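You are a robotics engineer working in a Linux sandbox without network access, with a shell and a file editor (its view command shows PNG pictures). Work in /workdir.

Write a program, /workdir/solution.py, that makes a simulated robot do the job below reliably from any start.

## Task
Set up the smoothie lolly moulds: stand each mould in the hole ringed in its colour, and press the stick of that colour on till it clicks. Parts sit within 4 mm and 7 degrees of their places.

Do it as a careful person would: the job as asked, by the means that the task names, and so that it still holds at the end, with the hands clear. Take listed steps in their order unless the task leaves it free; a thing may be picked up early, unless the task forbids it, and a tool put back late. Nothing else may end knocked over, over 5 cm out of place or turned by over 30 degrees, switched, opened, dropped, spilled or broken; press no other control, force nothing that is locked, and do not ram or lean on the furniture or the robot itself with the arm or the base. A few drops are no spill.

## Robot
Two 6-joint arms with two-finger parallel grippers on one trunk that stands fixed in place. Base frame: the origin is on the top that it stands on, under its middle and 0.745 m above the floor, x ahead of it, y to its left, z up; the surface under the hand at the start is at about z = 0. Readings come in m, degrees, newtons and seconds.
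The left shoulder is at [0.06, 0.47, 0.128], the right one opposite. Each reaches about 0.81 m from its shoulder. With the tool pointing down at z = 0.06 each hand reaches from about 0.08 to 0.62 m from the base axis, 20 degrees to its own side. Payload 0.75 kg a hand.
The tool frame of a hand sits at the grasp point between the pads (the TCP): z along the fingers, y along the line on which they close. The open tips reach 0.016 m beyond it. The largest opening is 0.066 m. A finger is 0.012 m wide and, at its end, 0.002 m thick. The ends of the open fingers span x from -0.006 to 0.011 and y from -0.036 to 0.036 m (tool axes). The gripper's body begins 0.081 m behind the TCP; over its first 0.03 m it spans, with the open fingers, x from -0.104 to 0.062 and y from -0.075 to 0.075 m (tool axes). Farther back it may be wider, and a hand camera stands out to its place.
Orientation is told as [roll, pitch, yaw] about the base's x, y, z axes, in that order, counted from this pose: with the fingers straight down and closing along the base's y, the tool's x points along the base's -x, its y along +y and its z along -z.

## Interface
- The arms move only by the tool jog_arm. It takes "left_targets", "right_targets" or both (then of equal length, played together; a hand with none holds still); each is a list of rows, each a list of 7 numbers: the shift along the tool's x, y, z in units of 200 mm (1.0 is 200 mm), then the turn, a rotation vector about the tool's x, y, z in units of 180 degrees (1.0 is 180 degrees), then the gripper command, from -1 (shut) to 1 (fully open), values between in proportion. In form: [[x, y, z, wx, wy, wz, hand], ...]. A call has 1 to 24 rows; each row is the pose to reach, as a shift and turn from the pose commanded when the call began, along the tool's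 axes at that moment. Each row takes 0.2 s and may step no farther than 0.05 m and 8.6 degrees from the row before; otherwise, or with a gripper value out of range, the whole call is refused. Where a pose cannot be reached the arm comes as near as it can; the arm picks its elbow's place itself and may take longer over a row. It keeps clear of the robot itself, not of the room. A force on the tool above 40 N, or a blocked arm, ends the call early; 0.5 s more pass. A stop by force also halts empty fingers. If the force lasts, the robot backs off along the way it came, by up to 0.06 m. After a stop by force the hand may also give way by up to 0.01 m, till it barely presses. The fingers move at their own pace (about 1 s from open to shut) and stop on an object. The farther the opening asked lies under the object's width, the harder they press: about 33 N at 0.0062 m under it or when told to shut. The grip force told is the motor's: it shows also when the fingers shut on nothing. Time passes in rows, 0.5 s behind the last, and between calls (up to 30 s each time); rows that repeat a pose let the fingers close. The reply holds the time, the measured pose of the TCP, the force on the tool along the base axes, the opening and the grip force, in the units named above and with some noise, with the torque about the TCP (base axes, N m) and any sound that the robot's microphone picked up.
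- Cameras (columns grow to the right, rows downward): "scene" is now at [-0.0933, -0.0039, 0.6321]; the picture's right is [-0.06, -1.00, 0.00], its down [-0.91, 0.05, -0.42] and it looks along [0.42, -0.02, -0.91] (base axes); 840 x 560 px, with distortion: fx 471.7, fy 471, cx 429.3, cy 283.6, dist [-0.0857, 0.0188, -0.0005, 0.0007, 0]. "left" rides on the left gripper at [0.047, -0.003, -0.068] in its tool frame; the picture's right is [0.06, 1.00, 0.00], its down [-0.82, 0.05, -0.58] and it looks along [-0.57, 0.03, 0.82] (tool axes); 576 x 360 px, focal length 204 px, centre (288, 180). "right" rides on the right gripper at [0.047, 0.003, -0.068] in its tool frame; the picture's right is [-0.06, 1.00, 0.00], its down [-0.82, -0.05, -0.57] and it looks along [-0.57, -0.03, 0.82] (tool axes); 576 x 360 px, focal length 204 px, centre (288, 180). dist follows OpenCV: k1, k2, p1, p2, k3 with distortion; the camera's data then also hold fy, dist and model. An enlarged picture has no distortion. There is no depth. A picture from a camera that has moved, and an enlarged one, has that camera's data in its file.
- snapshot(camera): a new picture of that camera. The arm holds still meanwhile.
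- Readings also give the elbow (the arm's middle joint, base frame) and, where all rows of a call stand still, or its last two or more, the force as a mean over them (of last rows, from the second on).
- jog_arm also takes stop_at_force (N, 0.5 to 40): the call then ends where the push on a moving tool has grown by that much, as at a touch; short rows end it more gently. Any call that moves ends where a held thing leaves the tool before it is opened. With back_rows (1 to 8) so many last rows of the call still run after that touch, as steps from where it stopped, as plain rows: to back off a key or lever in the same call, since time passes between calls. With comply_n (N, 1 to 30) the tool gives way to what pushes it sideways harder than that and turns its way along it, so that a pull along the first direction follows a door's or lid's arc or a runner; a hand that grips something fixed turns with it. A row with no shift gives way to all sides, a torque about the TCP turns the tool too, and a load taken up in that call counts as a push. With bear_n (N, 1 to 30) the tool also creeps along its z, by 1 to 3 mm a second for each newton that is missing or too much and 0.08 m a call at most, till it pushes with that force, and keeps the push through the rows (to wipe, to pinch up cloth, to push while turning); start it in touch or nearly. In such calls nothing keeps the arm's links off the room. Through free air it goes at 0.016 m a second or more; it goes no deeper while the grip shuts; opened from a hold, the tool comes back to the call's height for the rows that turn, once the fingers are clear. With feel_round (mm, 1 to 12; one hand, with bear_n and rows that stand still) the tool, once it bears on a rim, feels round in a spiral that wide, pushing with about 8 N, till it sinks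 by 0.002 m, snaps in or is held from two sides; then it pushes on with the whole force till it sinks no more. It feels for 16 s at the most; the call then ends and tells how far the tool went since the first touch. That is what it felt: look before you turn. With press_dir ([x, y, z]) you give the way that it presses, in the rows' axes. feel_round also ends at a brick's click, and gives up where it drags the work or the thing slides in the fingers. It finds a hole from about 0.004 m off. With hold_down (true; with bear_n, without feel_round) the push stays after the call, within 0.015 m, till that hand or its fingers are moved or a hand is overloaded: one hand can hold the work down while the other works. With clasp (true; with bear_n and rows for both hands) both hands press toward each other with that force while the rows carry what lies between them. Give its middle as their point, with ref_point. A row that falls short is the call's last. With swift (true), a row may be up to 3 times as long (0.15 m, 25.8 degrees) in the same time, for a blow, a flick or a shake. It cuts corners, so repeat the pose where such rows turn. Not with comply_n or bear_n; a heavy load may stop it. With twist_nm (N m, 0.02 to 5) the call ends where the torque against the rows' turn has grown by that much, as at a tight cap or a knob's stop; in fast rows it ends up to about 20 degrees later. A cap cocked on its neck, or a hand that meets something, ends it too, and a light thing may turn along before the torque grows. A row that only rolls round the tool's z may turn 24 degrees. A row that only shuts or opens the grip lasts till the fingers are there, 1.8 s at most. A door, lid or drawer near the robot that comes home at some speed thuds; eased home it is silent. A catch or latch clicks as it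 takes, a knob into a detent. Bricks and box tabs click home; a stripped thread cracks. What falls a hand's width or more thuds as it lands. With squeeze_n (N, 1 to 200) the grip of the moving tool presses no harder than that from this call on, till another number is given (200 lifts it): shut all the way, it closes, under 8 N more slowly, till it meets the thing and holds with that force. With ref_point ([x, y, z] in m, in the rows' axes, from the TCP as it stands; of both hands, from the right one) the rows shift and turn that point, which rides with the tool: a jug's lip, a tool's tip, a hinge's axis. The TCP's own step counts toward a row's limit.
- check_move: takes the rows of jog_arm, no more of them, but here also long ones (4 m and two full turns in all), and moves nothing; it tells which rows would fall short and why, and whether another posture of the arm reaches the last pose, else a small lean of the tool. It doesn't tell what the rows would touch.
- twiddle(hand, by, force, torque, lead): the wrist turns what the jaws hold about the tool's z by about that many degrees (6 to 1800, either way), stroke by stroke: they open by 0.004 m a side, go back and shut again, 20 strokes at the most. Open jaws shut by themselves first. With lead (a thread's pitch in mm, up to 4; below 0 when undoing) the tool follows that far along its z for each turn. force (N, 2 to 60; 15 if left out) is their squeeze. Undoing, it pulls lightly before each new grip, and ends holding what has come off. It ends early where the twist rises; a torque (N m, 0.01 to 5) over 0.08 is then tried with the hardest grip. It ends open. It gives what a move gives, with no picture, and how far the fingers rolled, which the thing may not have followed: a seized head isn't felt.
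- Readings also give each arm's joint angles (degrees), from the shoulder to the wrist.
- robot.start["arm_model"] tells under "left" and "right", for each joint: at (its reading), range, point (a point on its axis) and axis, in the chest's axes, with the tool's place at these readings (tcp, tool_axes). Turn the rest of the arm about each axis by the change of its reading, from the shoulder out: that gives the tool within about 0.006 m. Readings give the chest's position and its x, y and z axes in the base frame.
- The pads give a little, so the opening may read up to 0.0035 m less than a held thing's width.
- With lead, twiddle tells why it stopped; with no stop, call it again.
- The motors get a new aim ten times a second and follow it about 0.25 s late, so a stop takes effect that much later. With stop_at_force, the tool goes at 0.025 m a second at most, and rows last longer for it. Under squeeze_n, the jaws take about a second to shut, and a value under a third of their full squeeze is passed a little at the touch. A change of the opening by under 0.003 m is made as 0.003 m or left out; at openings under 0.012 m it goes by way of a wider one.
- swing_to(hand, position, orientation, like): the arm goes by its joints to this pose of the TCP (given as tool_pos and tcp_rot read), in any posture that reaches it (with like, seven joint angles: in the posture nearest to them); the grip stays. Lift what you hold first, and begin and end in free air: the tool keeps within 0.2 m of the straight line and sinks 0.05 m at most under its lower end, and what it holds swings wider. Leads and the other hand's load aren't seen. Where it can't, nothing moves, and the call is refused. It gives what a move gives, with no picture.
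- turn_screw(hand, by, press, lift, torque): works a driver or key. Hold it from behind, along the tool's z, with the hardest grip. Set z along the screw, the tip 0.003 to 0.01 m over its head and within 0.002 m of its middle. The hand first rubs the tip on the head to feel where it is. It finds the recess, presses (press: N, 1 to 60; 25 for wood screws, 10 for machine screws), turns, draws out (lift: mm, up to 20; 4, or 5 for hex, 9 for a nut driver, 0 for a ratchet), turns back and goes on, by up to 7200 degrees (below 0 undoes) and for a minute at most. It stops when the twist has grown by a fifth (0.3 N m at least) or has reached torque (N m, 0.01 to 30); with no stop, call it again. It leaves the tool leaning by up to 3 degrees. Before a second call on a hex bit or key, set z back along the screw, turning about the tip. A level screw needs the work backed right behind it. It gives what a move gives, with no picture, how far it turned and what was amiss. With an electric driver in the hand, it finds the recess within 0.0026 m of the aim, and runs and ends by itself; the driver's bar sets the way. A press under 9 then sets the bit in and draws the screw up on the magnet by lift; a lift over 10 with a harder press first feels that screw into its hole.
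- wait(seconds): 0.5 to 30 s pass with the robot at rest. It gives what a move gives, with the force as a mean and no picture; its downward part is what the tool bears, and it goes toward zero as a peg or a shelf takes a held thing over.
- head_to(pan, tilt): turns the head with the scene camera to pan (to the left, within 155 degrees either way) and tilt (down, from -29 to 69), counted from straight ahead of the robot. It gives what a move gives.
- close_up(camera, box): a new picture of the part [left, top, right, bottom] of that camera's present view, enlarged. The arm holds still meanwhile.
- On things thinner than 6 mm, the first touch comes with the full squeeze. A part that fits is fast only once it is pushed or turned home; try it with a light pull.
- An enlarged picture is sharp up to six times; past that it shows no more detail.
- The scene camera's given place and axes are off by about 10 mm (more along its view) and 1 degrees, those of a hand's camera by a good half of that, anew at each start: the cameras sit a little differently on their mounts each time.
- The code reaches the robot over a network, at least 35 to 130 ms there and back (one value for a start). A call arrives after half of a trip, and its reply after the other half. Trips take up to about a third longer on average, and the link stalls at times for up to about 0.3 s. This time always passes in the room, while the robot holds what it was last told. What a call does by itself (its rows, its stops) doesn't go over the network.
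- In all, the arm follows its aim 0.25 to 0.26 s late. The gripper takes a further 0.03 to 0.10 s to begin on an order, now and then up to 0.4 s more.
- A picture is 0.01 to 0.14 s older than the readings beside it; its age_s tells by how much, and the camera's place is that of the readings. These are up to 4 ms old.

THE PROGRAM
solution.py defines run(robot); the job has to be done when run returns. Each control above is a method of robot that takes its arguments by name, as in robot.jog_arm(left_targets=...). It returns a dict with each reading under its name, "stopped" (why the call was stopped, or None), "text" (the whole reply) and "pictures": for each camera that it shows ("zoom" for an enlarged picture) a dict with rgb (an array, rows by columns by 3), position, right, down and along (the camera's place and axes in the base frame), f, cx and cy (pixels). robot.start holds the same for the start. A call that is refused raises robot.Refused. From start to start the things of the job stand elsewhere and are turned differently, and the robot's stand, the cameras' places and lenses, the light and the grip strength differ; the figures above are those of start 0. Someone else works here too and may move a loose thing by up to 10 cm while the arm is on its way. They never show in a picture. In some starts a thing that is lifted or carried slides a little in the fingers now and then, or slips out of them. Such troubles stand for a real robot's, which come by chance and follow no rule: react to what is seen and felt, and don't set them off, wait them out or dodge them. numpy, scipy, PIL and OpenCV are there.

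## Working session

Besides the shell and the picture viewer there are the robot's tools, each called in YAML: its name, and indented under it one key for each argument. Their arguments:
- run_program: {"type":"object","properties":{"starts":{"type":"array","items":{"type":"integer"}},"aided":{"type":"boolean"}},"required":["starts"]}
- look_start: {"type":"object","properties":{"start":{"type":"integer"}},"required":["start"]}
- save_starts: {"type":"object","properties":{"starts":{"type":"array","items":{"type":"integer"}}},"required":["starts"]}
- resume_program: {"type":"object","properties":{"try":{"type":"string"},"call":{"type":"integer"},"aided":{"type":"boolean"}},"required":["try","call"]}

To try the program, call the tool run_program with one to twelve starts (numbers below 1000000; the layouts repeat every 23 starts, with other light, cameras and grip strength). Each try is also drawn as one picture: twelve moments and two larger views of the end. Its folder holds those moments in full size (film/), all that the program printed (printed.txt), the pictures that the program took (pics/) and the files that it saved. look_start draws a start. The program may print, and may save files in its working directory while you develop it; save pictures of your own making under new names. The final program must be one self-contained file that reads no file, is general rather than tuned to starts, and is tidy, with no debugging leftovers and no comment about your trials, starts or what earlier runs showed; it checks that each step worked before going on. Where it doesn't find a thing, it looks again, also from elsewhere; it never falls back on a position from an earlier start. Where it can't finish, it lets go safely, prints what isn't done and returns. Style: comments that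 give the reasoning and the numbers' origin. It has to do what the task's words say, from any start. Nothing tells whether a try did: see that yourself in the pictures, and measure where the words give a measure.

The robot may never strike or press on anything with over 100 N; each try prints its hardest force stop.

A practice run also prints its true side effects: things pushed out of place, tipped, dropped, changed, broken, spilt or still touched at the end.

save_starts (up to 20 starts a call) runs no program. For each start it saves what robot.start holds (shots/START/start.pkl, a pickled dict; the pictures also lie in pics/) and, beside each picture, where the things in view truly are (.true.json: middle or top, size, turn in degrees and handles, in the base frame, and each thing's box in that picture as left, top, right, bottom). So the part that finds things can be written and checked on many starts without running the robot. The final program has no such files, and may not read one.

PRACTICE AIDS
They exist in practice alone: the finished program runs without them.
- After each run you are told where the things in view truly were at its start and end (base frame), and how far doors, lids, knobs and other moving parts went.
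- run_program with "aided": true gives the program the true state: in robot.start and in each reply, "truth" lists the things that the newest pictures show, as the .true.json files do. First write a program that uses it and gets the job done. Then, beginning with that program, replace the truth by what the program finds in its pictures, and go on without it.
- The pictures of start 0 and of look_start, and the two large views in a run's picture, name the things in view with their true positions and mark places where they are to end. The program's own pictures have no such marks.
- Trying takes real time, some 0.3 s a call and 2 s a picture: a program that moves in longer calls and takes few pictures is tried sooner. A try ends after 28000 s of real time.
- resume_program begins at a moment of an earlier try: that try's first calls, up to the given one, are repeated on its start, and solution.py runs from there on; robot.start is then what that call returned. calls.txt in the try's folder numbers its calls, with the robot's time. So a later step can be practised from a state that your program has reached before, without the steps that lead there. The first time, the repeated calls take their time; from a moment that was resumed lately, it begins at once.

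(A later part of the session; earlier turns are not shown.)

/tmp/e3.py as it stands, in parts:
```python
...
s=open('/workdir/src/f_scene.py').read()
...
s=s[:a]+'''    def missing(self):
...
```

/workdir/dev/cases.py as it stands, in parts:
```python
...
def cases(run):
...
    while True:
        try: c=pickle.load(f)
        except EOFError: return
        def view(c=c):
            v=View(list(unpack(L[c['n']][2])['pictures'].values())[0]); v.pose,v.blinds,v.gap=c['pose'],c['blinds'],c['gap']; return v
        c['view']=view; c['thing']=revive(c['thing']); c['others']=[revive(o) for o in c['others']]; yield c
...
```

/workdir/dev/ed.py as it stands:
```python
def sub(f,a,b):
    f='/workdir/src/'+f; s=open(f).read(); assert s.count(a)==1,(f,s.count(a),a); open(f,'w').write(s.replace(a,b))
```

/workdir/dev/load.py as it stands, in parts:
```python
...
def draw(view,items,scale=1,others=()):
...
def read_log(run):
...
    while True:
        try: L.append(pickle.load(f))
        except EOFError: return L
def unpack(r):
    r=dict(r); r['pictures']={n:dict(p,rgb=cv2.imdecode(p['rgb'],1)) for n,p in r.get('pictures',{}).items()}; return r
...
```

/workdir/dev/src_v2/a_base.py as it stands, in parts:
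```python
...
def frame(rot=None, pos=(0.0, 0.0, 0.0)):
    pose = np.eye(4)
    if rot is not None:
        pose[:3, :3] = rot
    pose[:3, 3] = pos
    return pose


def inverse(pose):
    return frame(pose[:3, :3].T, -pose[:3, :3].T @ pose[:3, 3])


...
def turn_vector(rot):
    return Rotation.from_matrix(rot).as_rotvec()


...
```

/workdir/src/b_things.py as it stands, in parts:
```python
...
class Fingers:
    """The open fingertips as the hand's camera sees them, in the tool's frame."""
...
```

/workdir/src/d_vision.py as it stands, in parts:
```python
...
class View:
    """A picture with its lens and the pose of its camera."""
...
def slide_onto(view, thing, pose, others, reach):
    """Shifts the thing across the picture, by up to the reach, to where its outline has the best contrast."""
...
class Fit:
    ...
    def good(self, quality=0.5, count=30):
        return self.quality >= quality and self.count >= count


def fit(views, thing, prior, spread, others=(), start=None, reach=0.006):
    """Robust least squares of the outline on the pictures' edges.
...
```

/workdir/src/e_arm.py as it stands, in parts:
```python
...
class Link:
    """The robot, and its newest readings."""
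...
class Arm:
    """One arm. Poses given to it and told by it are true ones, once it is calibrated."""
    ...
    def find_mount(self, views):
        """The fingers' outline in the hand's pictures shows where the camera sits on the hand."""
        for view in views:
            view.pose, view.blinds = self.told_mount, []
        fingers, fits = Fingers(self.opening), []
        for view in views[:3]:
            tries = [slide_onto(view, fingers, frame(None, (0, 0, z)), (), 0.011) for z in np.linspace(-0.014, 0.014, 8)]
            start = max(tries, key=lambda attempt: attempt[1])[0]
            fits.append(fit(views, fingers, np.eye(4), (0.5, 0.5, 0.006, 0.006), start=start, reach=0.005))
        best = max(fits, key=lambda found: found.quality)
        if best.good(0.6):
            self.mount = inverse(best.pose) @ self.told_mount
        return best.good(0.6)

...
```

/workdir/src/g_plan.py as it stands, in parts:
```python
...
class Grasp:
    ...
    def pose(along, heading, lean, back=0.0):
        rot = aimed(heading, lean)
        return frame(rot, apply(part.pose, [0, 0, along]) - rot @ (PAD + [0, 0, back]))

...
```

```bash
cd /workdir; cat dev/load.py; cat dev/hooks.py; cat dev/cases.py; cat dev/ev.sh; cat dev/build.py; ls runs/017_start87 runs/017_start87/pics | head -60
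```

```text
import glob,pickle,json,sys,time
def _load(g,upto='z'):
    for f in sorted(glob.glob('/workdir/src/*.py')):
        if f.split('/')[-1][0]<=upto: exec(compile(open(f).read(),f,'exec'),g)
_load(globals())
np.set_printoptions(suppress=True,linewidth=170,precision=2)
def rpose(r,h): return frame(Rotation.from_euler('xyz',r[h+'_tcp_rot'],degrees=True).as_matrix()@np.diag([-1.,1,-1]),r[h+'_tool_pos'])
def draw(view,items,scale=1,others=()):
    im=cv2.resize(np.clip(view.rgb,0,255).astype(np.uint8)[:,:,::-1],None,fx=scale,fy=scale,interpolation=cv2.INTER_CUBIC).copy()
    for thing,pose in items:
        for e in visible_edges(view,thing,pose,[o for o in others if o is not thing]):
            px=view.project(e.points); off,_,w=find_edge(view,e,px,2)
            for p,o,ww in zip(px,off,w):
                c=(255,255,255) if ww>0.2 and abs(o)<1.2 else (0,0,0) if e.tint!='dark' else (0,0,255)
                cv2.circle(im,tuple(np.rint(((p+.5)*scale-.5)*8).astype(int).tolist()),6,c,-1,cv2.LINE_AA,3)
    for b in view.blinds: cv2.polylines(im,[np.clip((b+.5)*scale,-1e5,1e5).astype(np.int32)],True,(255,255,0),1)
    return im
exec(compile(open('/workdir/dev/hooks.py').read(),'hooks','exec'),globals())
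def rundir(run):
    a=str(run).split('_'); return glob.glob(f'/workdir/runs/{int(a[0]):03d}_start'+(a[1] if a[1:] else '*'))[0]
def read_log(run):
    f=open(rundir(run)+'/log.pkl','rb'); L=[]
    while True:
        try: L.append(pickle.load(f))
        except EOFError: return L
def unpack(r):
    r=dict(r); r['pictures']={n:dict(p,rgb=cv2.imdecode(p['rgb'],1)) for n,p in r.get('pictures',{}).items()}; return r
class Done(BaseException): pass
class Replay:
    class Refused(Exception): pass
    def __init__(s,run,upto=1e9): s.L=read_log(run); s.i=0; s.start=unpack(s.L[0][2]); s.upto=upto
    def __getattr__(s,name):
        def call(**k):
            pic=('snapshot','close_up')
            if s.i+1>=len(s.L) or s.i+1>s.upto: raise Done()
            if s.L[s.i+1][0]!=name:
                if name in pic:
                    while s.i+1<len(s.L) and s.L[s.i+1][0] not in pic:
                        s.i+=1
                        if 'left_tool_pos' in s.L[s.i][2]: STATE['job'].link.reading=unpack(s.L[s.i][2])
                    if s.i+1>=len(s.L) or s.L[s.i+1][0]!=name: print('DIVERGED',s.i,name); raise Done()
                else:
                    STATE['n']=s.i
                    return dict(text='ok') if name=='check_move' else dict(STATE['job'].link.reading,pictures={},stopped=None)
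            s.i+=1; STATE['n']=s.i; n,kk,r=s.L[s.i]
            if 'refused' in r: raise s.Refused(r['refused'])
            return unpack(r)
        return call
def replay(run,upto=1e9,quiet=True):
    STATE.update(n=0,pic=0,quiet=quiet)
    try: _run(_Spy(Replay(run,upto)))
    except Done: pass
    return STATE['job']
def state(run,n):
    """The job as saved at call n, with a robot that permits everything."""
    class R:
        class Refused(Exception): pass
        def check_move(s,**k): return dict(text='ok')
    class U(pickle.Unpickler):
        def persistent_load(s,i): return R() if i=='robot' else None if i=='big' else globals()[i[4:]]
        def find_class(s,m,n): return globals()[n] if n in globals() and not m.startswith(('numpy','collections')) else super().find_class(m,n)
    j=STATE['job']=U(open(rundir(run)+f'/state{n}.pkl','rb')).load(); return j


# ======================= development hooks =======================
import pickle, traceback, time, os
_LOG = []; STATE = dict(n=0, truth={}, job=None, pic=0, quiet=False)
np.set_printoptions(suppress=True, linewidth=200, precision=1)
def desc4(p):
    lean = angle_between(p[:3, 2], -UP) * (1 if p[2, 0] <= 0 else -1)
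    return f"{np.round(p[:3,3]*1000,1)} h{heading_of(p,1)-90:.0f}/l{lean:.1f}"
def _fmt(a, prev):
    if isinstance(a, Fit):
        s = f"q{a.quality:.2f} n{a.count}"
        if getattr(prev, "pose", 0) is None: s += f" tilt{tilt_of(a.pose):.1f}"
        if getattr(prev, "pose", None) is not None: s += f" d{np.round((a.pose-prev.pose)[:3,3]*1000,1)} tilt{tilt_of(a.pose):.1f}"
        if hasattr(prev, "kind"):
            t = STATE["truth"].get(f"{prev.colour} lolly {prev.kind.replace('lolly','stick')}"); j = STATE["job"]; st = STATE["truth"].get("lolly stand")
            if t and st:
                c = apply(a.pose, [0, 0, -.043 if prev.kind == "mould" else -.008]); sp = j.scene.stand.pose
                c = yawed(-heading_of(sp)) @ (c - sp[:3, 3]) + np.r_[st["centre"][:2], .062]
                s += f" TRUE-err{np.round((c-t['centre'])*1000,1)} t{t['tilt']}"
        return s
    if hasattr(a, "kind"): return f"{a.colour}-{a.kind}"
    if isinstance(a, Stand): return "stand"
    if isinstance(a, np.ndarray) and a.shape == (4, 4): return desc4(a)
    if isinstance(a, str) and "clock" in a:
        return " | ".join(l for l in a.split("\n") if not any(k in l for k in ("_tool_pos", "_tcp_rot", "joint", "elbow", "chest", "head pan", "_torque", "truth", "_width", "finger_force")))
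    if isinstance(a, float): return f"{a:.4g}"
    return str(a)
_fit0 = fit
def fit(views, thing, prior, spread, others=(), start=None, reach=0.006):
    f = _fit0(views, thing, prior, spread, others, start, reach); f.args = (views[-1], thing, prior, spread, others); return f
def _plain(o): return dict({k: v for k, v in o.__dict__.items() if k not in ("members", "failures")}, cls=type(o).__name__)
def _case(tag, f):
    v, thing, prior, spread, others = f.args; thing = getattr(thing, "part", thing); j = STATE["job"]; st = STATE["truth"].get("lolly stand")
    t = STATE["truth"].get(f"{thing.colour} lolly {thing.kind.replace('lolly','stick')}") if hasattr(thing, "kind") else None
    with open("cases.pkl", "ab") as out:
        pickle.dump(dict(tag=tag, n=v.n, pose=v.pose, blinds=v.blinds, gap=v.gap, thing=_plain(thing), prior=prior, spread=spread, others=[_plain(o) for o in others],
                         found=f.pose, truth=t, st=st, stand=j.scene.stand.pose), out)
_view0 = View.__init__
def _view1(self, p): _view0(self, p); self.n = STATE["n"]
View.__init__ = _view1
def dbg(*args):
    if STATE.get("out"):
        for a in args:
            if isinstance(a, Fit) and args[0] not in ("sight", "stand"): _case(args[0], a)
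    if args[0] == "SETBACK" and STATE.get("out"):
        STATE.setdefault("sb", []).append(str(args[1]))
        if STATE["sb"].count(str(args[1])) >= 3 or len(STATE["sb"]) > 7: raise RuntimeError("dev stop: " + str(args[1]))
    line = f"[{STATE['n']} p{STATE['pic']}] " + " ".join(_fmt(a, args[i - 1] if i else None) for i, a in enumerate(args))
    if STATE.get("out"): STATE["out"].write(line + "\n"); STATE["out"].flush()
    elif not STATE["quiet"]: print(line)
class _Spy:
    def __init__(s, robot):
        s.robot, s.start, s.Refused = robot, robot.start, robot.Refused; s.note("start", None, robot.start)
    def note(s, name, k, r):
        for t in r.get("truth") or []:
            if isinstance(t, dict):
                o = STATE["truth"].get(t["name"]); STATE["truth"][t["name"]] = t; j = STATE["job"]
                held = [f"{h.arm.held.colour} lolly" for h in j.handlers if h.arm.held] if j and hasattr(j, "handlers") else []
                if o and "centre" in t and "towel" not in t["name"] and not any(t["name"].startswith(h) for h in held) and (np.linalg.norm(np.subtract(o["centre"], t["centre"])) > 0.005 or abs(o.get("tilt", 0) - t.get("tilt", 0)) > 4):
                    dbg("MOVED", t["name"], name, o["centre"], o.get("tilt"), o.get("yaw"), "->", t["centre"], t.get("tilt"), t.get("yaw"))
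        if STATE.get("out"):
            c = dict(r); c["pictures"] = {n: dict(p, rgb=cv2.imencode(".png", p["rgb"], [cv2.IMWRITE_PNG_COMPRESSION, 1])[1]) for n, p in r.get("pictures", {}).items()}
            with open("log.pkl", "ab") as f: pickle.dump((name, k, c), f)
    def __getattr__(s, name):
        def call(**k):
            STATE["n"] += 1
            try: r = getattr(s.robot, name)(**k)
            except s.Refused as e:
                s.note(name, k, dict(refused=str(e))); raise
            STATE["pic"] += bool(r.get("pictures")); s.note(name, k, r)
            if r.get("stopped") or r.get("heard", "snap") not in ("snap", None): dbg("EVENT", name, r.get("stopped"), r.get("heard"))
            return r
        return call
_init = Job.__init__
def _new_init(self, robot): STATE["job"] = self; _init(self, robot)
Job.__init__ = _new_init
_run = run
def run(robot):
    STATE["out"] = open("dbg.txt", "w"); t = time.process_time()
    try: _run(_Spy(robot))
    except Exception: dbg(traceback.format_exc()); print(traceback.format_exc()[-400:])
    dbg("END cpu", time.process_time() - t, "clock", STATE["job"].link.reading["clock"])
import io, base64, zlib
class _P(pickle.Pickler):
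    def persistent_id(s, o):
        if isinstance(o, type) and globals().get(o.__name__) is o and o.__module__ == __name__: return "cls:" + o.__name__
        if isinstance(o, _Spy): return "robot"
        if isinstance(o, np.ndarray) and o.size > 100000: return "big"
_carry = Job.carry_next
def _carry_saving(self):
    if STATE.get("out"):
        with open(f"state{STATE['n']}.pkl", "wb") as f:
            r = self.link.reading; self.link.reading = dict(r, pictures={}); _P(f).dump(self); self.link.reading = r
    return _carry(self)
Job.carry_next = _carry_saving
def _resumed(robot, blob):
    class U(pickle.Unpickler):
        def persistent_load(s, i): return robot if i == "robot" else None if i == "big" else globals()[i[4:]]
    job = STATE["job"] = U(io.BytesIO(zlib.decompress(base64.b64decode(blob)))).load(); job.link.reading = robot.start
    return job
from load import *
import load
def revive(d):
    o=object.__new__(getattr(load,d['cls'])); 
    if d['cls'] in('Mould','Stick'): o.__init__(d['colour'],d['pose'])
    elif d['cls']=='Lolly': o.__init__(Mould(d['colour']),Stick(d['colour'],d['pose']))
    else: o.__dict__.update(d)
    return o
def cases(run):
    L=read_log(run); f=open(rundir(run)+'/cases.pkl','rb')
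    while True:
        try: c=pickle.load(f)
        except EOFError: return
        def view(c=c):
            v=View(list(unpack(L[c['n']][2])['pictures'].values())[0]); v.pose,v.blinds,v.gap=c['pose'],c['blinds'],c['gap']; return v
        c['view']=view; c['thing']=revive(c['thing']); c['others']=[revive(o) for o in c['others']]; yield c
def err(c,pose):
    t=c['truth']; p=apply(pose,[0,0,-.043 if c['thing'].kind=='mould' else -.008]); sp=c['stand']
    return (yawed(-heading_of(sp))@(p-sp[:3,3])+np.r_[c['st']['centre'][:2],.062]-t['centre'])*1000
if __name__=='__main__':
    # cases.py run scale crop(x0,y0,x1,y1) n1 n2 ...: overlays
    run,scale=sys.argv[1],float(sys.argv[2]); x0,y0,x1,y1=[int(float(a)*scale) for a in sys.argv[3].split(',')]; C=list(cases(run)); ims=[]
    for n in map(int,sys.argv[4:]):
        cs=[c for c in C if c['n']==n]; v=cs[0]['view']()
        for c in cs: c['thing'].pose=c['found']
        im=draw(v,[(c['thing'],c['found']) for c in cs],scale,[c['thing'] for c in cs]+[o for o in cs[0]['others'] if not any(getattr(o,'colour',0)==getattr(c['thing'],'colour',1) and o.kind==c['thing'].kind for c in cs) and not isinstance(o,Stand)]); ims.append(im[y0:y1,x0:x1])
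    w=max(1,int(1800//ims[0].shape[1]))
    if len(ims)>w:
        while len(ims)%w: ims.append(ims[0]*0)
    cv2.imwrite('/tmp/show.png',np.vstack([np.hstack(ims[i:i+w]) for i in range(0,len(ims),w)]))
# ev.sh run start [pattern] [width]
grep -E "${3:-SETBACK|entered|pressed|carry|END|Trace|Error}" /workdir/runs/0$1_start$2/dbg.txt | sed 's/left_wrist[^|]*|//; s/left_mean[^|]*|//; s/right_wrist_force[^|]*|//; s/right_mean[^|]*|//; s/ h0\/l-*180.0//' | cut -c1-${4:-150}
import glob,sys,re
s=''.join(open(f).read() for f in sorted(glob.glob('/workdir/src/*.py')))
if 'final' in sys.argv: s=re.sub(r'(?m)^ *dbg\(.*\n','',s)
else: s+=open('/workdir/dev/hooks.py').read()+''.join(open(f).read() for f in sys.argv[1:])
compile(s,'solution.py','exec'); open('/workdir/solution.py','w').write(s); print(len(s.split('\n')),'lines')
runs/017_start87:
calls.txt
cases.pkl
dbg.txt
film
film.png
log.pkl
pics
printed.txt
solution.py

runs/017_start87/pics:
000_left.json
000_left.png
000_right.json
000_right.png
000_scene.json
000_scene.png
004_scene.json
004_scene.png
005_zoom.json
005_zoom.png
006_scene.json
006_scene.png
007_zoom.json
007_zoom.png
008_zoom.json
008_zoom.png
009_zoom.json
009_zoom.png
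010_zoom.json
010_zoom.png
012_zoom.json
012_zoom.png
013_zoom.json
013_zoom.png
014_zoom.json
014_zoom.png
016_zoom.json
016_zoom.png
017_zoom.json
017_zoom.png
018_zoom.json
018_zoom.png
019_zoom.json
019_zoom.png
020_zoom.json
020_zoom.png
022_zoom.json
022_zoom.png
023_zoom.json
023_zoom.png
024_zoom.json
024_zoom.png
025_zoom.json
025_zoom.png
026_zoom.json
026_zoom.png
027_zoom.json
027_zoom.png
```

```bash
cd /workdir/dev; cat > m87.py <<'E'
from load import *
L=read_log('17_87')
class R:
    start=unpack(L[0][2])
    class Refused(Exception): pass
link=Link(R()); arm=Arm(link,'left')
ns=[26,29,31,33,35,38,40]
views=[View(unpack(L[n][2])['pictures']['left']) for n in ns]
link.reading=unpack(L[39][2]); print(arm.opening)
for v in views: v.pose,v.blinds=arm.told_mount,[]
fingers=Fingers(arm.opening)
ims=[]
for view in views:
    tries = [slide_onto(view, fingers, frame(None, (0, 0, z)), (), 0.011) for z in np.linspace(-0.014, 0.014, 8)]
    start = max(tries, key=lambda attempt: attempt[1])[0]
    f=fit(views, fingers, np.eye(4), (0.5, 0.5, 0.006, 0.006), start=start, reach=0.005)
    print([round(t[1],2) for t in tries], start[:3,3]*1000, f.quality,f.count,f.pose[:3,3]*1000, np.degrees(turn_vector(f.pose[:3,:3])))
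    ims.append(draw(view,[(fingers,f.pose)],1.5))
cv2.imwrite('/tmp/show.png',np.vstack([np.hstack(ims[0:2]),np.hstack(ims[2:4])]))
E
python3 m87.py
```

```text
0.0659
[np.float64(0.27), np.float64(0.27), np.float64(0.31), np.float64(0.33), np.float64(0.35), np.float64(0.36), np.float64(0.36), np.float64(0.38)] [ 4.6 -3.2 17.4] 0.514030612244898 403 [ 8.3 -0.6 10.2] [ 0.4 -0.3 -1.3]
[np.float64(0.23), np.float64(0.23), np.float64(0.33), np.float64(0.32), np.float64(0.32), np.float64(0.32), np.float64(0.34), np.float64(0.33)] [ 5.5 -2.4 14. ] 0.5357142857142857 420 [9.4 0.5 6.3] [ 0.4 -0.1 -1. ]
[np.float64(0.26), np.float64(0.28), np.float64(0.34), np.float64(0.39), np.float64(0.42), np.float64(0.44), np.float64(0.42), np.float64(0.43)] [ 6.7 -1.1 10.7] 0.5535714285714286 434 [9.9 1.  4.5] [ 0.4 -0.1 -0.9]
[np.float64(0.24), np.float64(0.32), np.float64(0.34), np.float64(0.35), np.float64(0.36), np.float64(0.36), np.float64(0.36), np.float64(0.37)] [ 3.4 -3.9 16.5] 0.41581632653061223 326 [ 5.9 -1.6 14.7] [ 0.4  0.2 -0. ]
[np.float64(0.25), np.float64(0.25), np.float64(0.28), np.float64(0.33), np.float64(0.33), np.float64(0.34), np.float64(0.37), np.float64(0.39)] [ 4.6 -3.2 17.4] 0.514030612244898 403 [ 8.3 -0.6 10.2] [ 0.4 -0.3 -1.3]
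[np.float64(0.27), np.float64(0.32), np.float64(0.39), np.float64(0.37), np.float64(0.38), np.float64(0.37), np.float64(0.37), np.float64(0.38)] [9.1 0.8 0.3] 0.5727040816326531 449 [10.6  1.7  2. ] [ 0.4 -0.  -0.8]
[np.float64(0.25), np.float64(0.26), np.float64(0.3), np.float64(0.31), np.float64(0.31), np.float64(0.33), np.float64(0.35), np.float64(0.38)] [ 4.6 -3.2 17.4] 0.514030612244898 403 [ 8.3 -0.6 10.2] [ 0.4 -0.3 -1.3]
```

View /tmp/show.png

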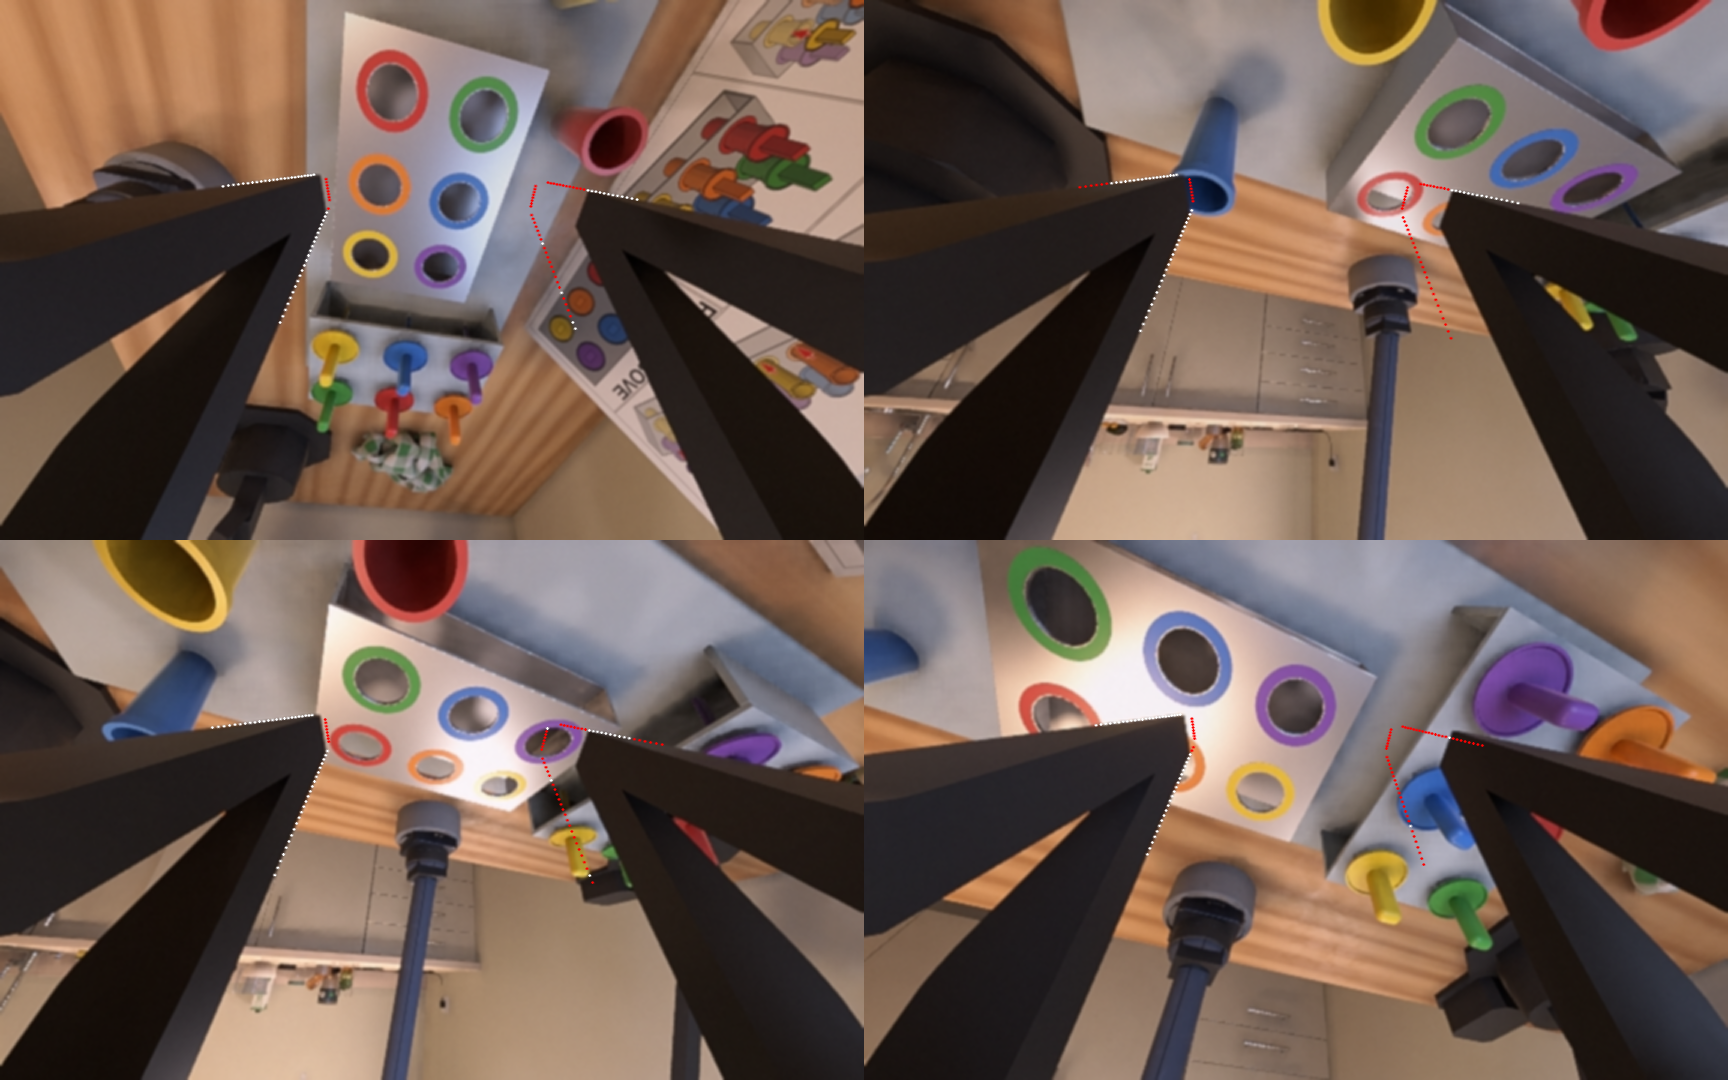

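```bash
cd /workdir/dev; cat ed.py; cat > m88.py <<'E'
from load import *
import load
def find_mount(self, views):
    for view in views:
        view.pose, view.blinds = self.told_mount, []
    fingers, fits = Fingers(self.opening), []
    for view in views[:3]:
        tries = [slide_onto(view, fingers, frame(None, self.told_mount[:3, 2] * depth), (), 0.016) for depth in np.linspace(-0.028, 0.028, 15)]
        for start,_ in sorted(tries, key=lambda attempt: -attempt[1])[:2]:
            fits.append(fit(views, fingers, np.eye(4), (0.5, 0.5, 0.008, 0.008), start=start, reach=0.005))
    best = max(fits, key=lambda found: found.quality)
    return best
def go(start,views,side,tag):
    class R:
        class Refused(Exception): pass
    R.start=start
    link=Link(R()); arm=Arm(link,side)
    t=time.time(); b=find_mount(arm,views); t=time.time()-t
    m=(inverse(b.pose)@arm.told_mount)
    ok=arm.find_mount(views)
    print(tag,side,f'q{b.quality:.2f}',(inverse(arm.told_mount)@m)[:3,3]*1000,np.degrees(turn_vector(b.pose[:3,:3])),'old',ok,(arm.mount-m)[:3,3]*1000,f'{t:.1f}s')
L=read_log('17_87'); st=unpack(L[0][2])
go(st,[View(unpack(L[n][2])['pictures']['left']) for n in [26,29,31,33,35,38,40]],'left',87)
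go(st,[View(unpack(L[n][2])['pictures']['left']) for n in [26]],'left',87)
for d in sorted(glob.glob('/workdir/shots/*/start.pkl'),key=lambda s:int(s.split('/')[-2])):
    st=pickle.load(open(d,'rb'))
    for side in('left','right'): go(st,[View(st['pictures'][side])],side,d.split('/')[-2])
E
python3 m88.py
```

```text
def sub(f,a,b):
    f='/workdir/src/'+f; s=open(f).read(); assert s.count(a)==1,(f,s.count(a),a); open(f,'w').write(s.replace(a,b))
87 left q0.94 [-6.8  4.9 16.7] [0.7 0.1 0.2] old False [ 14.    6.  -10.9] 0.4s
87 left q0.97 [-6.3  5.1 16.5] [0.3 0.1 0.1] old True [  2.8   3.1 -10.1] 0.0s
0 left q1.00 [ 2.  -2.3  7.6] [0.  0.2 0.3] old True [-0. -0. -0.] 0.0s
0 right q1.00 [6.4 5.7 7.7] [-0.1 -0.   0.1] old True [ 0. -0. -0.] 0.0s
1 left q0.96 [2.  3.8 6. ] [ 0.3  0.  -0.1] old True [-0. -0. -0.] 0.0s
1 right q1.00 [6.7 3.1 0.6] [-0.2 -0.   0.2] old True [ 0. -0.  0.] 0.0s
2 left q1.00 [-1.2 -0.5 10.8] [-0.2 -0.   0. ] old True [ 0.  0. -0.] 0.0s
2 right q0.97 [-1.6 -3.3 -4.9] [-0.1 -0.   0. ] old True [ 0. -0.  0.] 0.0s
3 left q0.96 [  5.4   1.5 -11.7] [-0.1  0.   0.1] old True [ 0. -0.  0.] 0.0s
3 right q0.99 [ 4.5  1.1 -1.9] [ 0.  -0.1  0.2] old True [-0. -0.  0.] 0.0s
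4 left q0.99 [0.3 2.6 0.5] [ 0.  -0.1  0.1] old True [0. 0. 0.] 0.0s
4 right q0.98 [-0.3  0.4  4.3] [ 0.   0.3 -0.1] old True [ 0. -0. -0.] 0.0s
5 left q0.98 [ 2.5  3.8 -7. ] [ 0.1  0.2 -0.4] old True [0. 0. 0.] 0.0s
5 right q0.99 [-0.9  1.2  9.2] [-0.2  0.   0.1] old True [ 0. -0. -0.] 0.0s
6 left q1.00 [-2.6 -2.6  3.6] [-0.2  0.1  0.2] old True [ 0.  0. -0.] 0.0s
6 right q1.00 [ 4.9  1.8 -4.6] [-0.2 -0.   0.3] old True [ 0. -0.  0.] 0.0s
7 left q0.98 [ 2.6 -0.9 -5.6] [-0.  -0.1  0.1] old True [ 0. -0.  0.] 0.0s
7 right q0.96 [-1.3  2.9  8.7] [-0.2  0.4  0.1] old True [-0.  0. -0.] 0.0s
8 left q1.00 [ 4.  -2.3 -2. ] [-0.1 -0.1  0.2] old True [-0. -0. -0.] 0.0s
8 right q0.99 [-6.3 -1.   0.9] [ 0.   0.1 -0.4] old True [ 0.  0. -0.] 0.0s
9 left q0.95 [ 2.2  4.6 12.9] [0.1 0.3 0.2] old True [ 0. -0. -0.] 0.0s
9 right q0.97 [4.6 0.9 5.4] [-0.1 -0.1  0. ] old True [ 0. -0. -0.] 0.0s
10 left q0.96 [-4.  -0.6 -2.7] [-0.1 -0.1  0.3] old True [-0. -0.  0.] 0.0s
10 right q0.96 [ 1.   0.3 -5.4] [ 0.1 -0.1 -0.3] old True [-0. -0.  0.] 0.0s
11 left q0.99 [2.1 4.9 6. ] [-0.3  0.1  0.5] old True [-0. -0. -0.] 0.0s
11 right q0.97 [-0.1  5.7 -4.3] [ 0.1  0.1 -0.4] old True [-0.  0.  0.] 0.0s
12 left q1.00 [0.3 4.9 5.3] [ 0.4  0.2 -0.1] old True [ 0. -0. -0.] 0.0s
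12 right q1.00 [  4.8   1.6 -11.8] [-0.3 -0.1  0.3] old True [-0.  0.  0.] 0.0s
13 left q0.99 [-2.1 -3.3  4.3] [-0.   0.1  0.3] old True [ 0.  0. -0.] 0.0s
13 right q1.00 [ 4.1 -4.3 -9.4] [-0.2  0.1  0.1] old True [ 0. -0.  0.] 0.0s
14 left q0.95 [-0.1  3.2  9.3] [-0.3  0.2  0.1] old True [ 0.  0. -0.] 0.0s
14 right q1.00 [-6.7 -1.8 16.6] [-0.2  0.1 -0.3] old True [ 1.8  1.9 -6.1] 0.0s
15 left q0.98 [ 8.9  1.5 11.7] [ 0.3 -0.2  0.1] old True [ 0. -0. -0.] 0.0s
15 right q1.00 [ 0.1  2.  -5.4] [ 0.3 -0.1 -0.5] old True [-0.  0.  0.] 0.0s
16 left q0.99 [-1.5 -0.3  5. ] [ 0.1 -0.1 -0.2] old True [-0. -0.  0.] 0.0s
16 right q1.00 [-4.8  8.8 -7.1] [ 0.   0.1 -0.1] old True [0. 0. 0.] 0.0s
17 left q0.98 [ 1.9 -4.5  3.2] [ 0.4 -0.  -0.3] old True [ 0.  0. -0.] 0.0s
17 right q1.00 [-2.7  0.1 -5.7] [-0.2 -0.1  0.1] old True [-0.  0.  0.] 0.0s
18 left q0.98 [-1.6  0.6  2.5] [ 0.1 -0.1 -0. ] old True [ 0.  0. -0.] 0.0s
18 right q1.00 [ 1.7  0.2 -4. ] [ 0.1  0.2 -0.2] old True [-0.  0. -0.] 0.0s
19 left q0.99 [ 0.9 -5.4 10.4] [0.1 0.1 0.1] old True [ 0.  0. -0.] 0.0s
19 right q0.99 [-3.2  4.5  4.4] [ 0.3  0.2 -0.1] old True [-0.  0. -0.] 0.0s
20 left q0.99 [ 0.7 -1.  -3.2] [ 0.5  0.  -0.3] old True [-0.  0.  0.] 0.0s
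20 right q1.00 [ 0.8  6.9 -3.1] [-0.1 -0.2  0.1] old True [-0.  0.  0.] 0.0s
21 left q0.95 [1.2 1.  7.1] [ 0.2 -0.2 -0.1] old True [-0.  0. -0.] 0.0s
21 right q1.00 [-1.1 -0.8  1.1] [ 0.2 -0.1 -0.4] old True [ 0.  0. -0.] 0.0s
22 left q0.97 [-3.8 -0.  -1.4] [-0.2 -0.1  0.4] old True [0. 0. 0.] 0.0s
22 right q1.00 [-1.2 -4.9  4.5] [-0.3  0.   0.2] old True [ 0.  0. -0.] 0.0s
23 left q0.96 [-4.1  1.3 14.4] [-0.2 -0.1  0.1] old True [ 0.  0. -0.] 0.0s
23 right q1.00 [-2.4 -1.6  1. ] [ 0.4 -0.  -0.5] old True [ 0.  0. -0.] 0.0s
24 left q0.99 [-5.1 -2.4  2.7] [-0.2  0.1  0. ] old True [-0.  0. -0.] 0.0s
24 right q0.99 [ 8.6  2.4 -6.4] [ 0.3  0.1 -0.2] old True [-0. -0.  0.] 0.0s
25 left q1.00 [ 6.6 -6.1  4.3] [-0.  -0.1  0.3] old True [-0.  0. -0.] 0.0s
25 right q0.99 [ 0.2 -0.9 -8.9] [-0.  -0.  -0.3] old True [-0.  0.  0.] 0.0s
26 left q0.99 [-1.4  2.4 -6. ] [-0.1  0.1  0.1] old True [ 0. -0.  0.] 0.0s
26 right q0.99 [-3.8  4.5  1.5] [-0.1  0.1 -0.4] old True [ 0.  0. -0.] 0.0s
27 left q0.96 [ 6.7 -3.5 -1.6] [0.1 0.1 0.2] old True [ 0. -0.  0.] 0.0s
27 right q1.00 [-1.2 -1.3 -3.6] [-0.4  0.1  0.3] old True [-0. -0.  0.] 0.0s
28 left q0.98 [  2.5  -0.9 -19. ] [-0.  -0.1  0.2] old True [-0. -0.  0.] 0.0s
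28 right q0.97 [-1.1  2.4 11.6] [-0.1 -0.1  0.3] old True [ 0. -0. -0.] 0.0s
29 left q0.96 [ 1.4 -2.5 -3.7] [-0.1 -0.1  0.1] old True [0. 0. 0.] 0.0s
29 right q0.97 [-1.5 -4.5 -5.8] [ 0.2  0.  -0.1] old True [-0. -0.  0.] 0.0s
30 left q0.91 [-3.5  3.2  0.4] [0.2 0.  0.3] old True [0. 0. 0.] 0.0s
30 right q1.00 [ -1.2  -3.  -19.3] [-0.2 -0.2  0.3] old True [-2.1  1.8  6.1] 0.0s
31 left q0.96 [ -3.2   3.8 -10.1] [-0.2 -0.   0.6] old True [-0.  0.  0.] 0.0s
31 right q1.00 [-4.2 -7.1  6.6] [-0.  -0.1 -0.2] old True [ 0.  0. -0.] 0.0s
32 left q0.96 [5.1 0.4 1.7] [ 0.  -0.1  0.3] old True [ 0. -0. -0.] 0.0s
32 right q0.98 [ 1. -3.  2.] [-0.2 -0.  -0.1] old True [ 0. -0. -0.] 0.0s
33 left q0.92 [-1.   0.4  2.5] [-0.1  0.  -0. ] old True [ 0. -0. -0.] 0.0s
33 right q0.99 [7.9 4.1 9.9] [-0.   0.3  0.2] old True [ 0. -0. -0.] 0.0s
34 left q1.00 [ 1.7  0.6 -3.5] [ 0.4  0.1 -0.2] old True [-0. -0.  0.] 0.0s
34 right q0.97 [ 0.1 -4.1  7.3] [-0.1 -0.2  0.2] old True [-0. -0. -0.] 0.0s
35 left q0.99 [  0.7   2.2 -19.8] [ 0.2 -0.  -0. ] old True [-0.   0.   0.1] 0.0s
35 right q0.99 [-4.4 -1.4 -1.5] [-0.1 -0.   0. ] old True [0. 0. 0.] 0.0s
36 left q0.97 [ 5.5 -8.4 -3.4] [ 0.2 -0.2 -0. ] old True [ 0. -0.  0.] 0.0s
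36 right q0.99 [-0.7 -2.5  6.8] [-0.3  0.1  0.4] old True [ 0.  0. -0.] 0.0s
37 left q0.93 [  2.9   0.2 -14.9] [-0.2  0.1  0.3] old True [-0.  0.  0.] 0.0s
37 right q0.97 [ 0.6 -5.3  1.8] [-0.  -0.1 -0.1] old True [ 0.  0. -0.] 0.0s
38 left q0.96 [ 4.3  5.9 -4.2] [0.1 0.1 0.1] old True [-0. -0.  0.] 0.0s
38 right q0.98 [-5.9 -1.7 -1.1] [-0.   0.2 -0.2] old True [-0.  0.  0.] 0.0s
39 left q0.98 [-0.3  2.9 -5.4] [ 0.3  0.1 -0.1] old True [-0.  0.  0.] 0.0s
39 right q1.00 [ 5.7 -1.7 -1.3] [ 0.2 -0.1 -0.4] old True [ 0. -0. -0.] 0.0s
```

```bash
cd /workdir/dev; python3 - <<'E'
from ed import sub
sub('e_arm.py','''        """The fingers' outline in the hand's pictures shows where the camera sits on the hand."""
''','''        """The fingers' outline in the hand's pictures shows where the camera sits on the hand.

        It may be off by 8 mm along its view and by half that across; the search goes four times as far.
        """
''')
sub('e_arm.py','''            tries = [slide_onto(view, fingers, frame(None, (0, 0, z)), (), 0.011) for z in np.linspace(-0.014, 0.014, 8)]
            start = max(tries, key=lambda attempt: attempt[1])[0]
            fits.append(fit(views, fingers, np.eye(4), (0.5, 0.5, 0.006, 0.006), start=start, reach=0.005))
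        best = max(fits, key=lambda found: found.quality)
        if best.good(0.6):
            self.mount = inverse(best.pose) @ self.told_mount
        return best.good(0.6)
''','''            tries = [slide_onto(view, fingers, frame(None, self.told_mount[:3, 2] * depth), (), 0.016)
                     for depth in np.linspace(-0.032, 0.032, 17)]
            for start, _ in sorted(tries, key=lambda attempt: -attempt[1])[:3]:
                fits.append(fit(views, fingers, np.eye(4), (0.5, 0.5, 0.008, 0.008), start=start, reach=0.005))
        best = max(fits, key=lambda found: found.quality)
        if best.good(0.7):
            self.mount = inverse(best.pose) @ self.told_mount
        return best.good(0.7)
''')
E
cd /workdir; grep -n -B14 -A6 "SETBACK" runs/017_start73/dbg.txt | cut -c1-220; echo ------; grep -n -B14 -A6 "SETBACK" runs/017_start91/dbg.txt | cut -c1-220
```

```text
89-[188 p63] hold orange-mould q0.86 n108 d[-0.1 -0.6 -1.2] tilt85.9 TRUE-err[-1.  -0.1  0.7] t86 [ 6.4 -0.1  6.7] h-179/l-100.8
90-[191 p64] hold orange-mould q0.82 n102 d[-0.3 -1.7 -3.5] tilt85.4 TRUE-err[-1.4 -1.9 -2.5] t84 [4.1 0.9 9.6] h-179/l-101.6
91-[192 p64] over goal [0.2 0.6 0.6]
92-[196 p64] set down [ 0.6  0.9 -0.1]
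93-[199 p65] spot orange-mould q0.97 n96 d[ 0.4  1.3 -0.5] tilt83.5 TRUE-err[-0.9  0.3 -0.6] t85
94-[199 p65] carry orange-mould left 2.029 [227.6 195.   38.9] h-135/l45.0 [195.5 -32.5 104. ] h-0/l180.0
95-[202 p66] spot orange-mould q0.95 n137 d[ 0.4  0.8 -0.4] tilt84.9 TRUE-err[-0.6  1.2  0. ] t85
96-[204 p67] spot orange-mould q0.95 n183 d[ 0.  -0.3 -0. ] tilt85.3 TRUE-err[-0.6  0.8  0.3] t85
97-[207 p67] at grasp [-0.4  0.2  0.4]
98-[208 p67] gripped 0.0387 19.2
99-[210 p68] hold orange-mould q0.93 n136 d[-1.4 -1.6 -0.4] tilt85.6 TRUE-err[-2.  -1.3  0.7] t86 [4.  0.2 1.2] h-180/l-38.7
100-[214 p69] hold orange-mould q0.99 n147 d[ 0.1 -0.1 -0.2] tilt0.4 TRUE-err[ 1.8  0.1 -1.5] t4 [3.8 0.  1.3] h-180/l-38.7
101-[214 p69] goal stand q1.00 n51 d[-0.2  0.2 -0.1] tilt0.0
102-[215 p69] over goal [-0.5  1.2 -2. ]
103:[216 p69] SETBACK the left arm fell short of its aim
104-[219 p70] hold orange-mould q0.83 n115 d[4.6 1.2 6.8] tilt1.0 TRUE-err[ 8.9 -0.5 -3.7] t15 [ 4.5 -0.1 -6.9] h-180/l-38.7
105-[223 p71] hold orange-mould q0.79 n108 d[-0.3 -0.2 -0.1] tilt85.2 TRUE-err[-5.8 -1.2  9.4] t72 [ 4.3 -0.2 -6.6] h-180/l-38.6
106-[224 p71] over goal [0.4 0.2 0. ]
107-[226 p71] set down [ 0.7 -0.2  1. ]
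108-[229 p72] spot orange-mould q0.94 n173 d[3.2 2.5 0.2] tilt85.4 TRUE-err[-0.7  0.2  0.5] t85
109-[234 p74] stand q1.00 n425 [-0. -0. -0.]
------
63-[113 p49] over goal [-0.7  1.  -1.4]
64-[115 p50] hold blue-mould q0.92 n89 d[ 0.3  0.1 -0.1] tilt0.4 TRUE-err[-0.1  0.2 -0.3] t2 [-1.2  0.1  0.7] h-0/l-49.5
65-[115 p50] goal stand q1.00 n169 d[-0.2  0.5  0.2] tilt0.2
66-[117 p50] set down [ 0.5 -0.3  0.9]
67-[120 p51] spot blue-mould q0.98 n125 d[-0.3 -0.4 -0.2] tilt0.1 TRUE-err[-0.   0.3  0.1] t0
68-[120 p51] carry green-mould left 2.186 [339.4 377.   26.3] h-76/l35.0 [264.2  28.5 104. ] h-0/l-180.0
69-[123 p52] spot green-mould q0.93 n141 d[-0.5  0.6  0.5] tilt84.8 TRUE-err[-1.6  0.6 -0.1] t85
70-[125 p53] spot green-mould q0.85 n162 d[ 0.1 -0.1  0.4] tilt85.1 TRUE-err[-1.5  0.5  0.4] t85
71-[126 p53] at grasp [ 0.3  0.1 -0.6]
72-[127 p53] gripped 0.0388 17.5
73-[129 p54] hold green-mould q0.74 n125 d[ 0.4 -1.3 -0.7] tilt85.9 TRUE-err[-1.2 -0.9  0.8] t85 [6.3 0.1 2.1] h-180/l-51.2
74-[133 p55] hold green-mould q0.84 n142 d[0.6 0.2 1. ] tilt0.6 TRUE-err[ 2.5  1.6 -0.1] t5 [ 6.7 -0.1  1. ] h-180/l-51.0
75-[133 p55] goal stand q1.00 n104 d[-0.3  0.4 -0.3] tilt0.0
76-[135 p55] over goal [-0.7  1.  -0.4]
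77:[136 p55] SETBACK the left arm fell short of its aim
78-[139 p56] hold green-mould q0.82 n141 d[ 5.   2.7 11.4] tilt2.9 TRUE-err[4.9 1.2 0.3] t11 [ 12.2  -0.3 -10.4] h-180/l-49.4
79-[143 p57] hold green-mould q0.79 n134 d[-0.1  0.9  1.4] tilt84.4 TRUE-err[-2.1 -0.9  7. ] t75 [ 12.1  -0.3 -12.1] h-180/l-48.8
80-[144 p57] over goal [-0.1 -0.6 -2.2]
81-[146 p57] set down [-0.3 -0.1  0.3]
82-[149 p58] spot green-mould q0.90 n149 d[ 0.2  0.8 -0.5] tilt85.1 TRUE-err[-1.7  0.5  0.7] t85
83-[153 p60] stand q1.00 n502 [-0. -0.  0.]
```

```bash
cd /workdir/dev; python3 cases.py 17_73 1.5 0,0,576,360 210 214 219 223; cp /tmp/show.png /tmp/a.png; python3 cases.py 17_91 1.5 0,0,576,360 129 133 139 143; cp /tmp/show.png /tmp/b.png; python3 - <<'E'
from cases import *
for run,ns in (('17_73',(210,214,219)),('17_91',(129,133,139))):
    L=read_log(run)
    for c in cases(run):
        if c['n'] in ns and c['tag']=='hold':
            print(run,c['n'],c['truth'],'\n  found axis',c['found'][:3,2],'prior',c['prior'][:3,2],'cam',c['pose'][:3,3], c['found'][:3,3])
    for n in range(ns[0]-3,ns[2]+1):
        r=L[n][2]; print(n,L[n][0],r.get('left_width'),r.get('left_finger_force'),r.get('left_tool_pos'),r.get('left_joint angles'),r.get('left_wrist_force'))
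E
```

```text
17_73 210 {'name': 'orange lolly mould', 'centre': [0.196, 0.171, 0.099], 'size': [0.042, 0.042, 0.086], 'yaw': -29.0, 'tilt': 86, 'foot_top_z': [0.07, 0.128]} 
  found axis [0.7 0.7 0.1] prior [0.7 0.7 0.1] cam [0.3 0.3 0.1] [0.2 0.2 0.1]
17_73 214 {'name': 'orange lolly mould', 'centre': [0.191, -0.031, 0.117], 'size': [0.042, 0.042, 0.086], 'yaw': -180.0, 'tilt': 4, 'foot_top_z': [0.073, 0.162]} 
  found axis [-0. -0.  1.] prior [-0. -0.  1.] cam [ 0.2 -0.   0.2] [ 0.2 -0.   0.2]
17_73 219 {'name': 'orange lolly mould', 'centre': [0.185, -0.031, 0.221], 'size': [0.042, 0.042, 0.086], 'yaw': 177.0, 'tilt': 15, 'foot_top_z': [0.173, 0.268]} 
  found axis [0. 0. 1.] prior [0. 0. 1.] cam [ 0.2 -0.   0.3] [ 0.2 -0.   0.3]
207 jog_arm 0.0598 0.0 [0.2236, 0.1966, 0.0338] [32.9, 12.8, 0.0, 128.6, 52.7, 62.4, -136.5] [2.1, 1.0, 3.9]
208 jog_arm 0.0387 19.2 [0.2231, 0.1969, 0.0327] [32.9, 13.0, 0.0, 128.6, 52.7, 62.4, -136.5] [-0.1, 1.2, 3.5]
209 jog_arm 0.0387 18.9 [0.2221, 0.1965, 0.1027] [32.9, 2.7, 0.0, 124.9, 48.3, 71.4, -124.7] [-0.3, -0.7, -6.5]
210 snapshot None None None None None
211 jog_arm 0.0387 19.0 [0.2236, 0.1175, 0.1405] [44.9, 12.1, 0.0, 102.1, 42.8, 80.7, -36.8] [-6.0, 6.0, -2.0]
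212 jog_arm 0.0387 18.6 [0.1921, 0.0427, 0.1732] [56.9, 21.7, 0.0, 79.3, 38.0, 90.2, 50.9] [-7.5, 9.9, -3.5]
213 jog_arm 0.0387 18.9 [0.1941, -0.0343, 0.1518] [61.8, 38.7, 0.0, 54.3, 37.0, 95.0, 79.1] [-8.5, 14.1, -3.5]
214 snapshot None None None None None
215 jog_arm 0.0387 18.8 [0.1937, -0.0343, 0.1512] [61.9, 38.7, 0.0, 54.4, 37.0, 95.0, 79.1] [1.4, -2.2, 3.1]
216 jog_arm 0.036 17.0 [0.2031, -0.0318, 0.1264] [60.4, 38.7, 0.0, 59.5, 38.1, 90.4, 75.1] [8.7, -7.3, 14.1]
217 wait 0.0358 17.5 [0.2032, -0.0318, 0.1263] [60.4, 38.7, 0.0, 59.5, 38.1, 90.4, 75.0] [4.0, -1.2, 11.4]
218 jog_arm 0.0357 19.0 [0.1902, -0.0361, 0.2473] [61.9, 42.7, 0.0, 29.1, 41.6, 111.0, 92.4] [-8.1, 14.2, -7.3]
219 snapshot None None None None None
17_91 129 {'name': 'green lolly mould', 'centre': [0.344, 0.35, 0.088], 'size': [0.042, 0.042, 0.086], 'yaw': 15.0, 'tilt': 85, 'foot_top_z': [0.059, 0.117]} 
  found axis [-0.2  1.   0.1] prior [-0.2  1.   0.1] cam [0.3 0.5 0.1] [0.3 0.4 0.1]
17_91 133 {'name': 'green lolly mould', 'centre': [0.257, 0.037, 0.117], 'size': [0.042, 0.042, 0.086], 'yaw': 135.0, 'tilt': 5, 'foot_top_z': [0.072, 0.162]} 
  found axis [ 0. -0.  1.] prior [0. 0. 1.] cam [0.3 0.  0.2] [0.3 0.  0.2]
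17_91 139 {'name': 'green lolly mould', 'centre': [0.256, 0.036, 0.22], 'size': [0.042, 0.042, 0.086], 'yaw': 132.0, 'tilt': 11, 'foot_top_z': [0.173, 0.268]} 
  found axis [0. 0. 1.] prior [0. 0. 1.] cam [0.3 0.  0.3] [0.3 0.  0.3]
126 jog_arm 0.0598 0.1 [0.3369, 0.3887, 0.0277] [-7.2, 0.7, 0.0, 141.6, 53.6, 45.7, -124.4] [-0.5, 2.2, 4.0]
127 jog_arm 0.0388 17.5 [0.3364, 0.3886, 0.0266] [-7.1, 0.9, 0.0, 141.6, 53.5, 45.7, -124.0] [-1.6, -0.4, 0.9]
128 jog_arm 0.0388 18.3 [0.3369, 0.3875, 0.0979] [-7.1, -10.5, 0.0, 136.0, 43.6, 57.5, -108.5] [1.4, -0.9, -7.6]
129 snapshot None None None None None
130 jog_arm 0.0388 17.6 [0.3393, 0.2378, 0.1599] [17.3, 2.0, 0.0, 112.1, 46.0, 75.3, -21.4] [-8.7, 2.4, -1.9]
131 jog_arm 0.0388 18.0 [0.2465, 0.0971, 0.2153] [42.1, 14.8, 0.0, 87.4, 49.5, 93.4, 66.0] [-7.8, 5.9, -1.6]
132 jog_arm 0.0388 17.3 [0.2657, 0.0393, 0.1571] [45.6, 29.0, 0.0, 77.0, 50.7, 89.7, 68.0] [-7.3, 8.0, -0.6]
133 snapshot None None None None None
134 jog_arm 0.0388 18.6 [0.2666, 0.0382, 0.1555] [45.6, 29.1, 0.0, 77.1, 50.7, 89.2, 67.6] [0.3, 1.2, 3.4]
135 jog_arm 0.0388 17.5 [0.266, 0.0384, 0.1533] [45.7, 29.1, 0.0, 77.3, 50.4, 89.1, 67.4] [-1.2, 1.6, 3.0]
136 jog_arm 0.0356 17.8 [0.2694, 0.0387, 0.1303] [45.0, 30.5, 0.0, 80.3, 52.0, 86.1, 64.0] [4.1, 0.2, 14.4]
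137 wait 0.0356 18.0 [0.2695, 0.0386, 0.1303] [45.0, 30.5, 0.0, 80.3, 52.0, 86.1, 63.9] [4.3, -0.1, 13.8]
138 jog_arm 0.0356 17.8 [0.2628, 0.0368, 0.2495] [45.8, 26.0, 0.0, 64.6, 52.8, 99.2, 80.1] [1.9, -3.0, -4.4]
139 snapshot None None None None None
```

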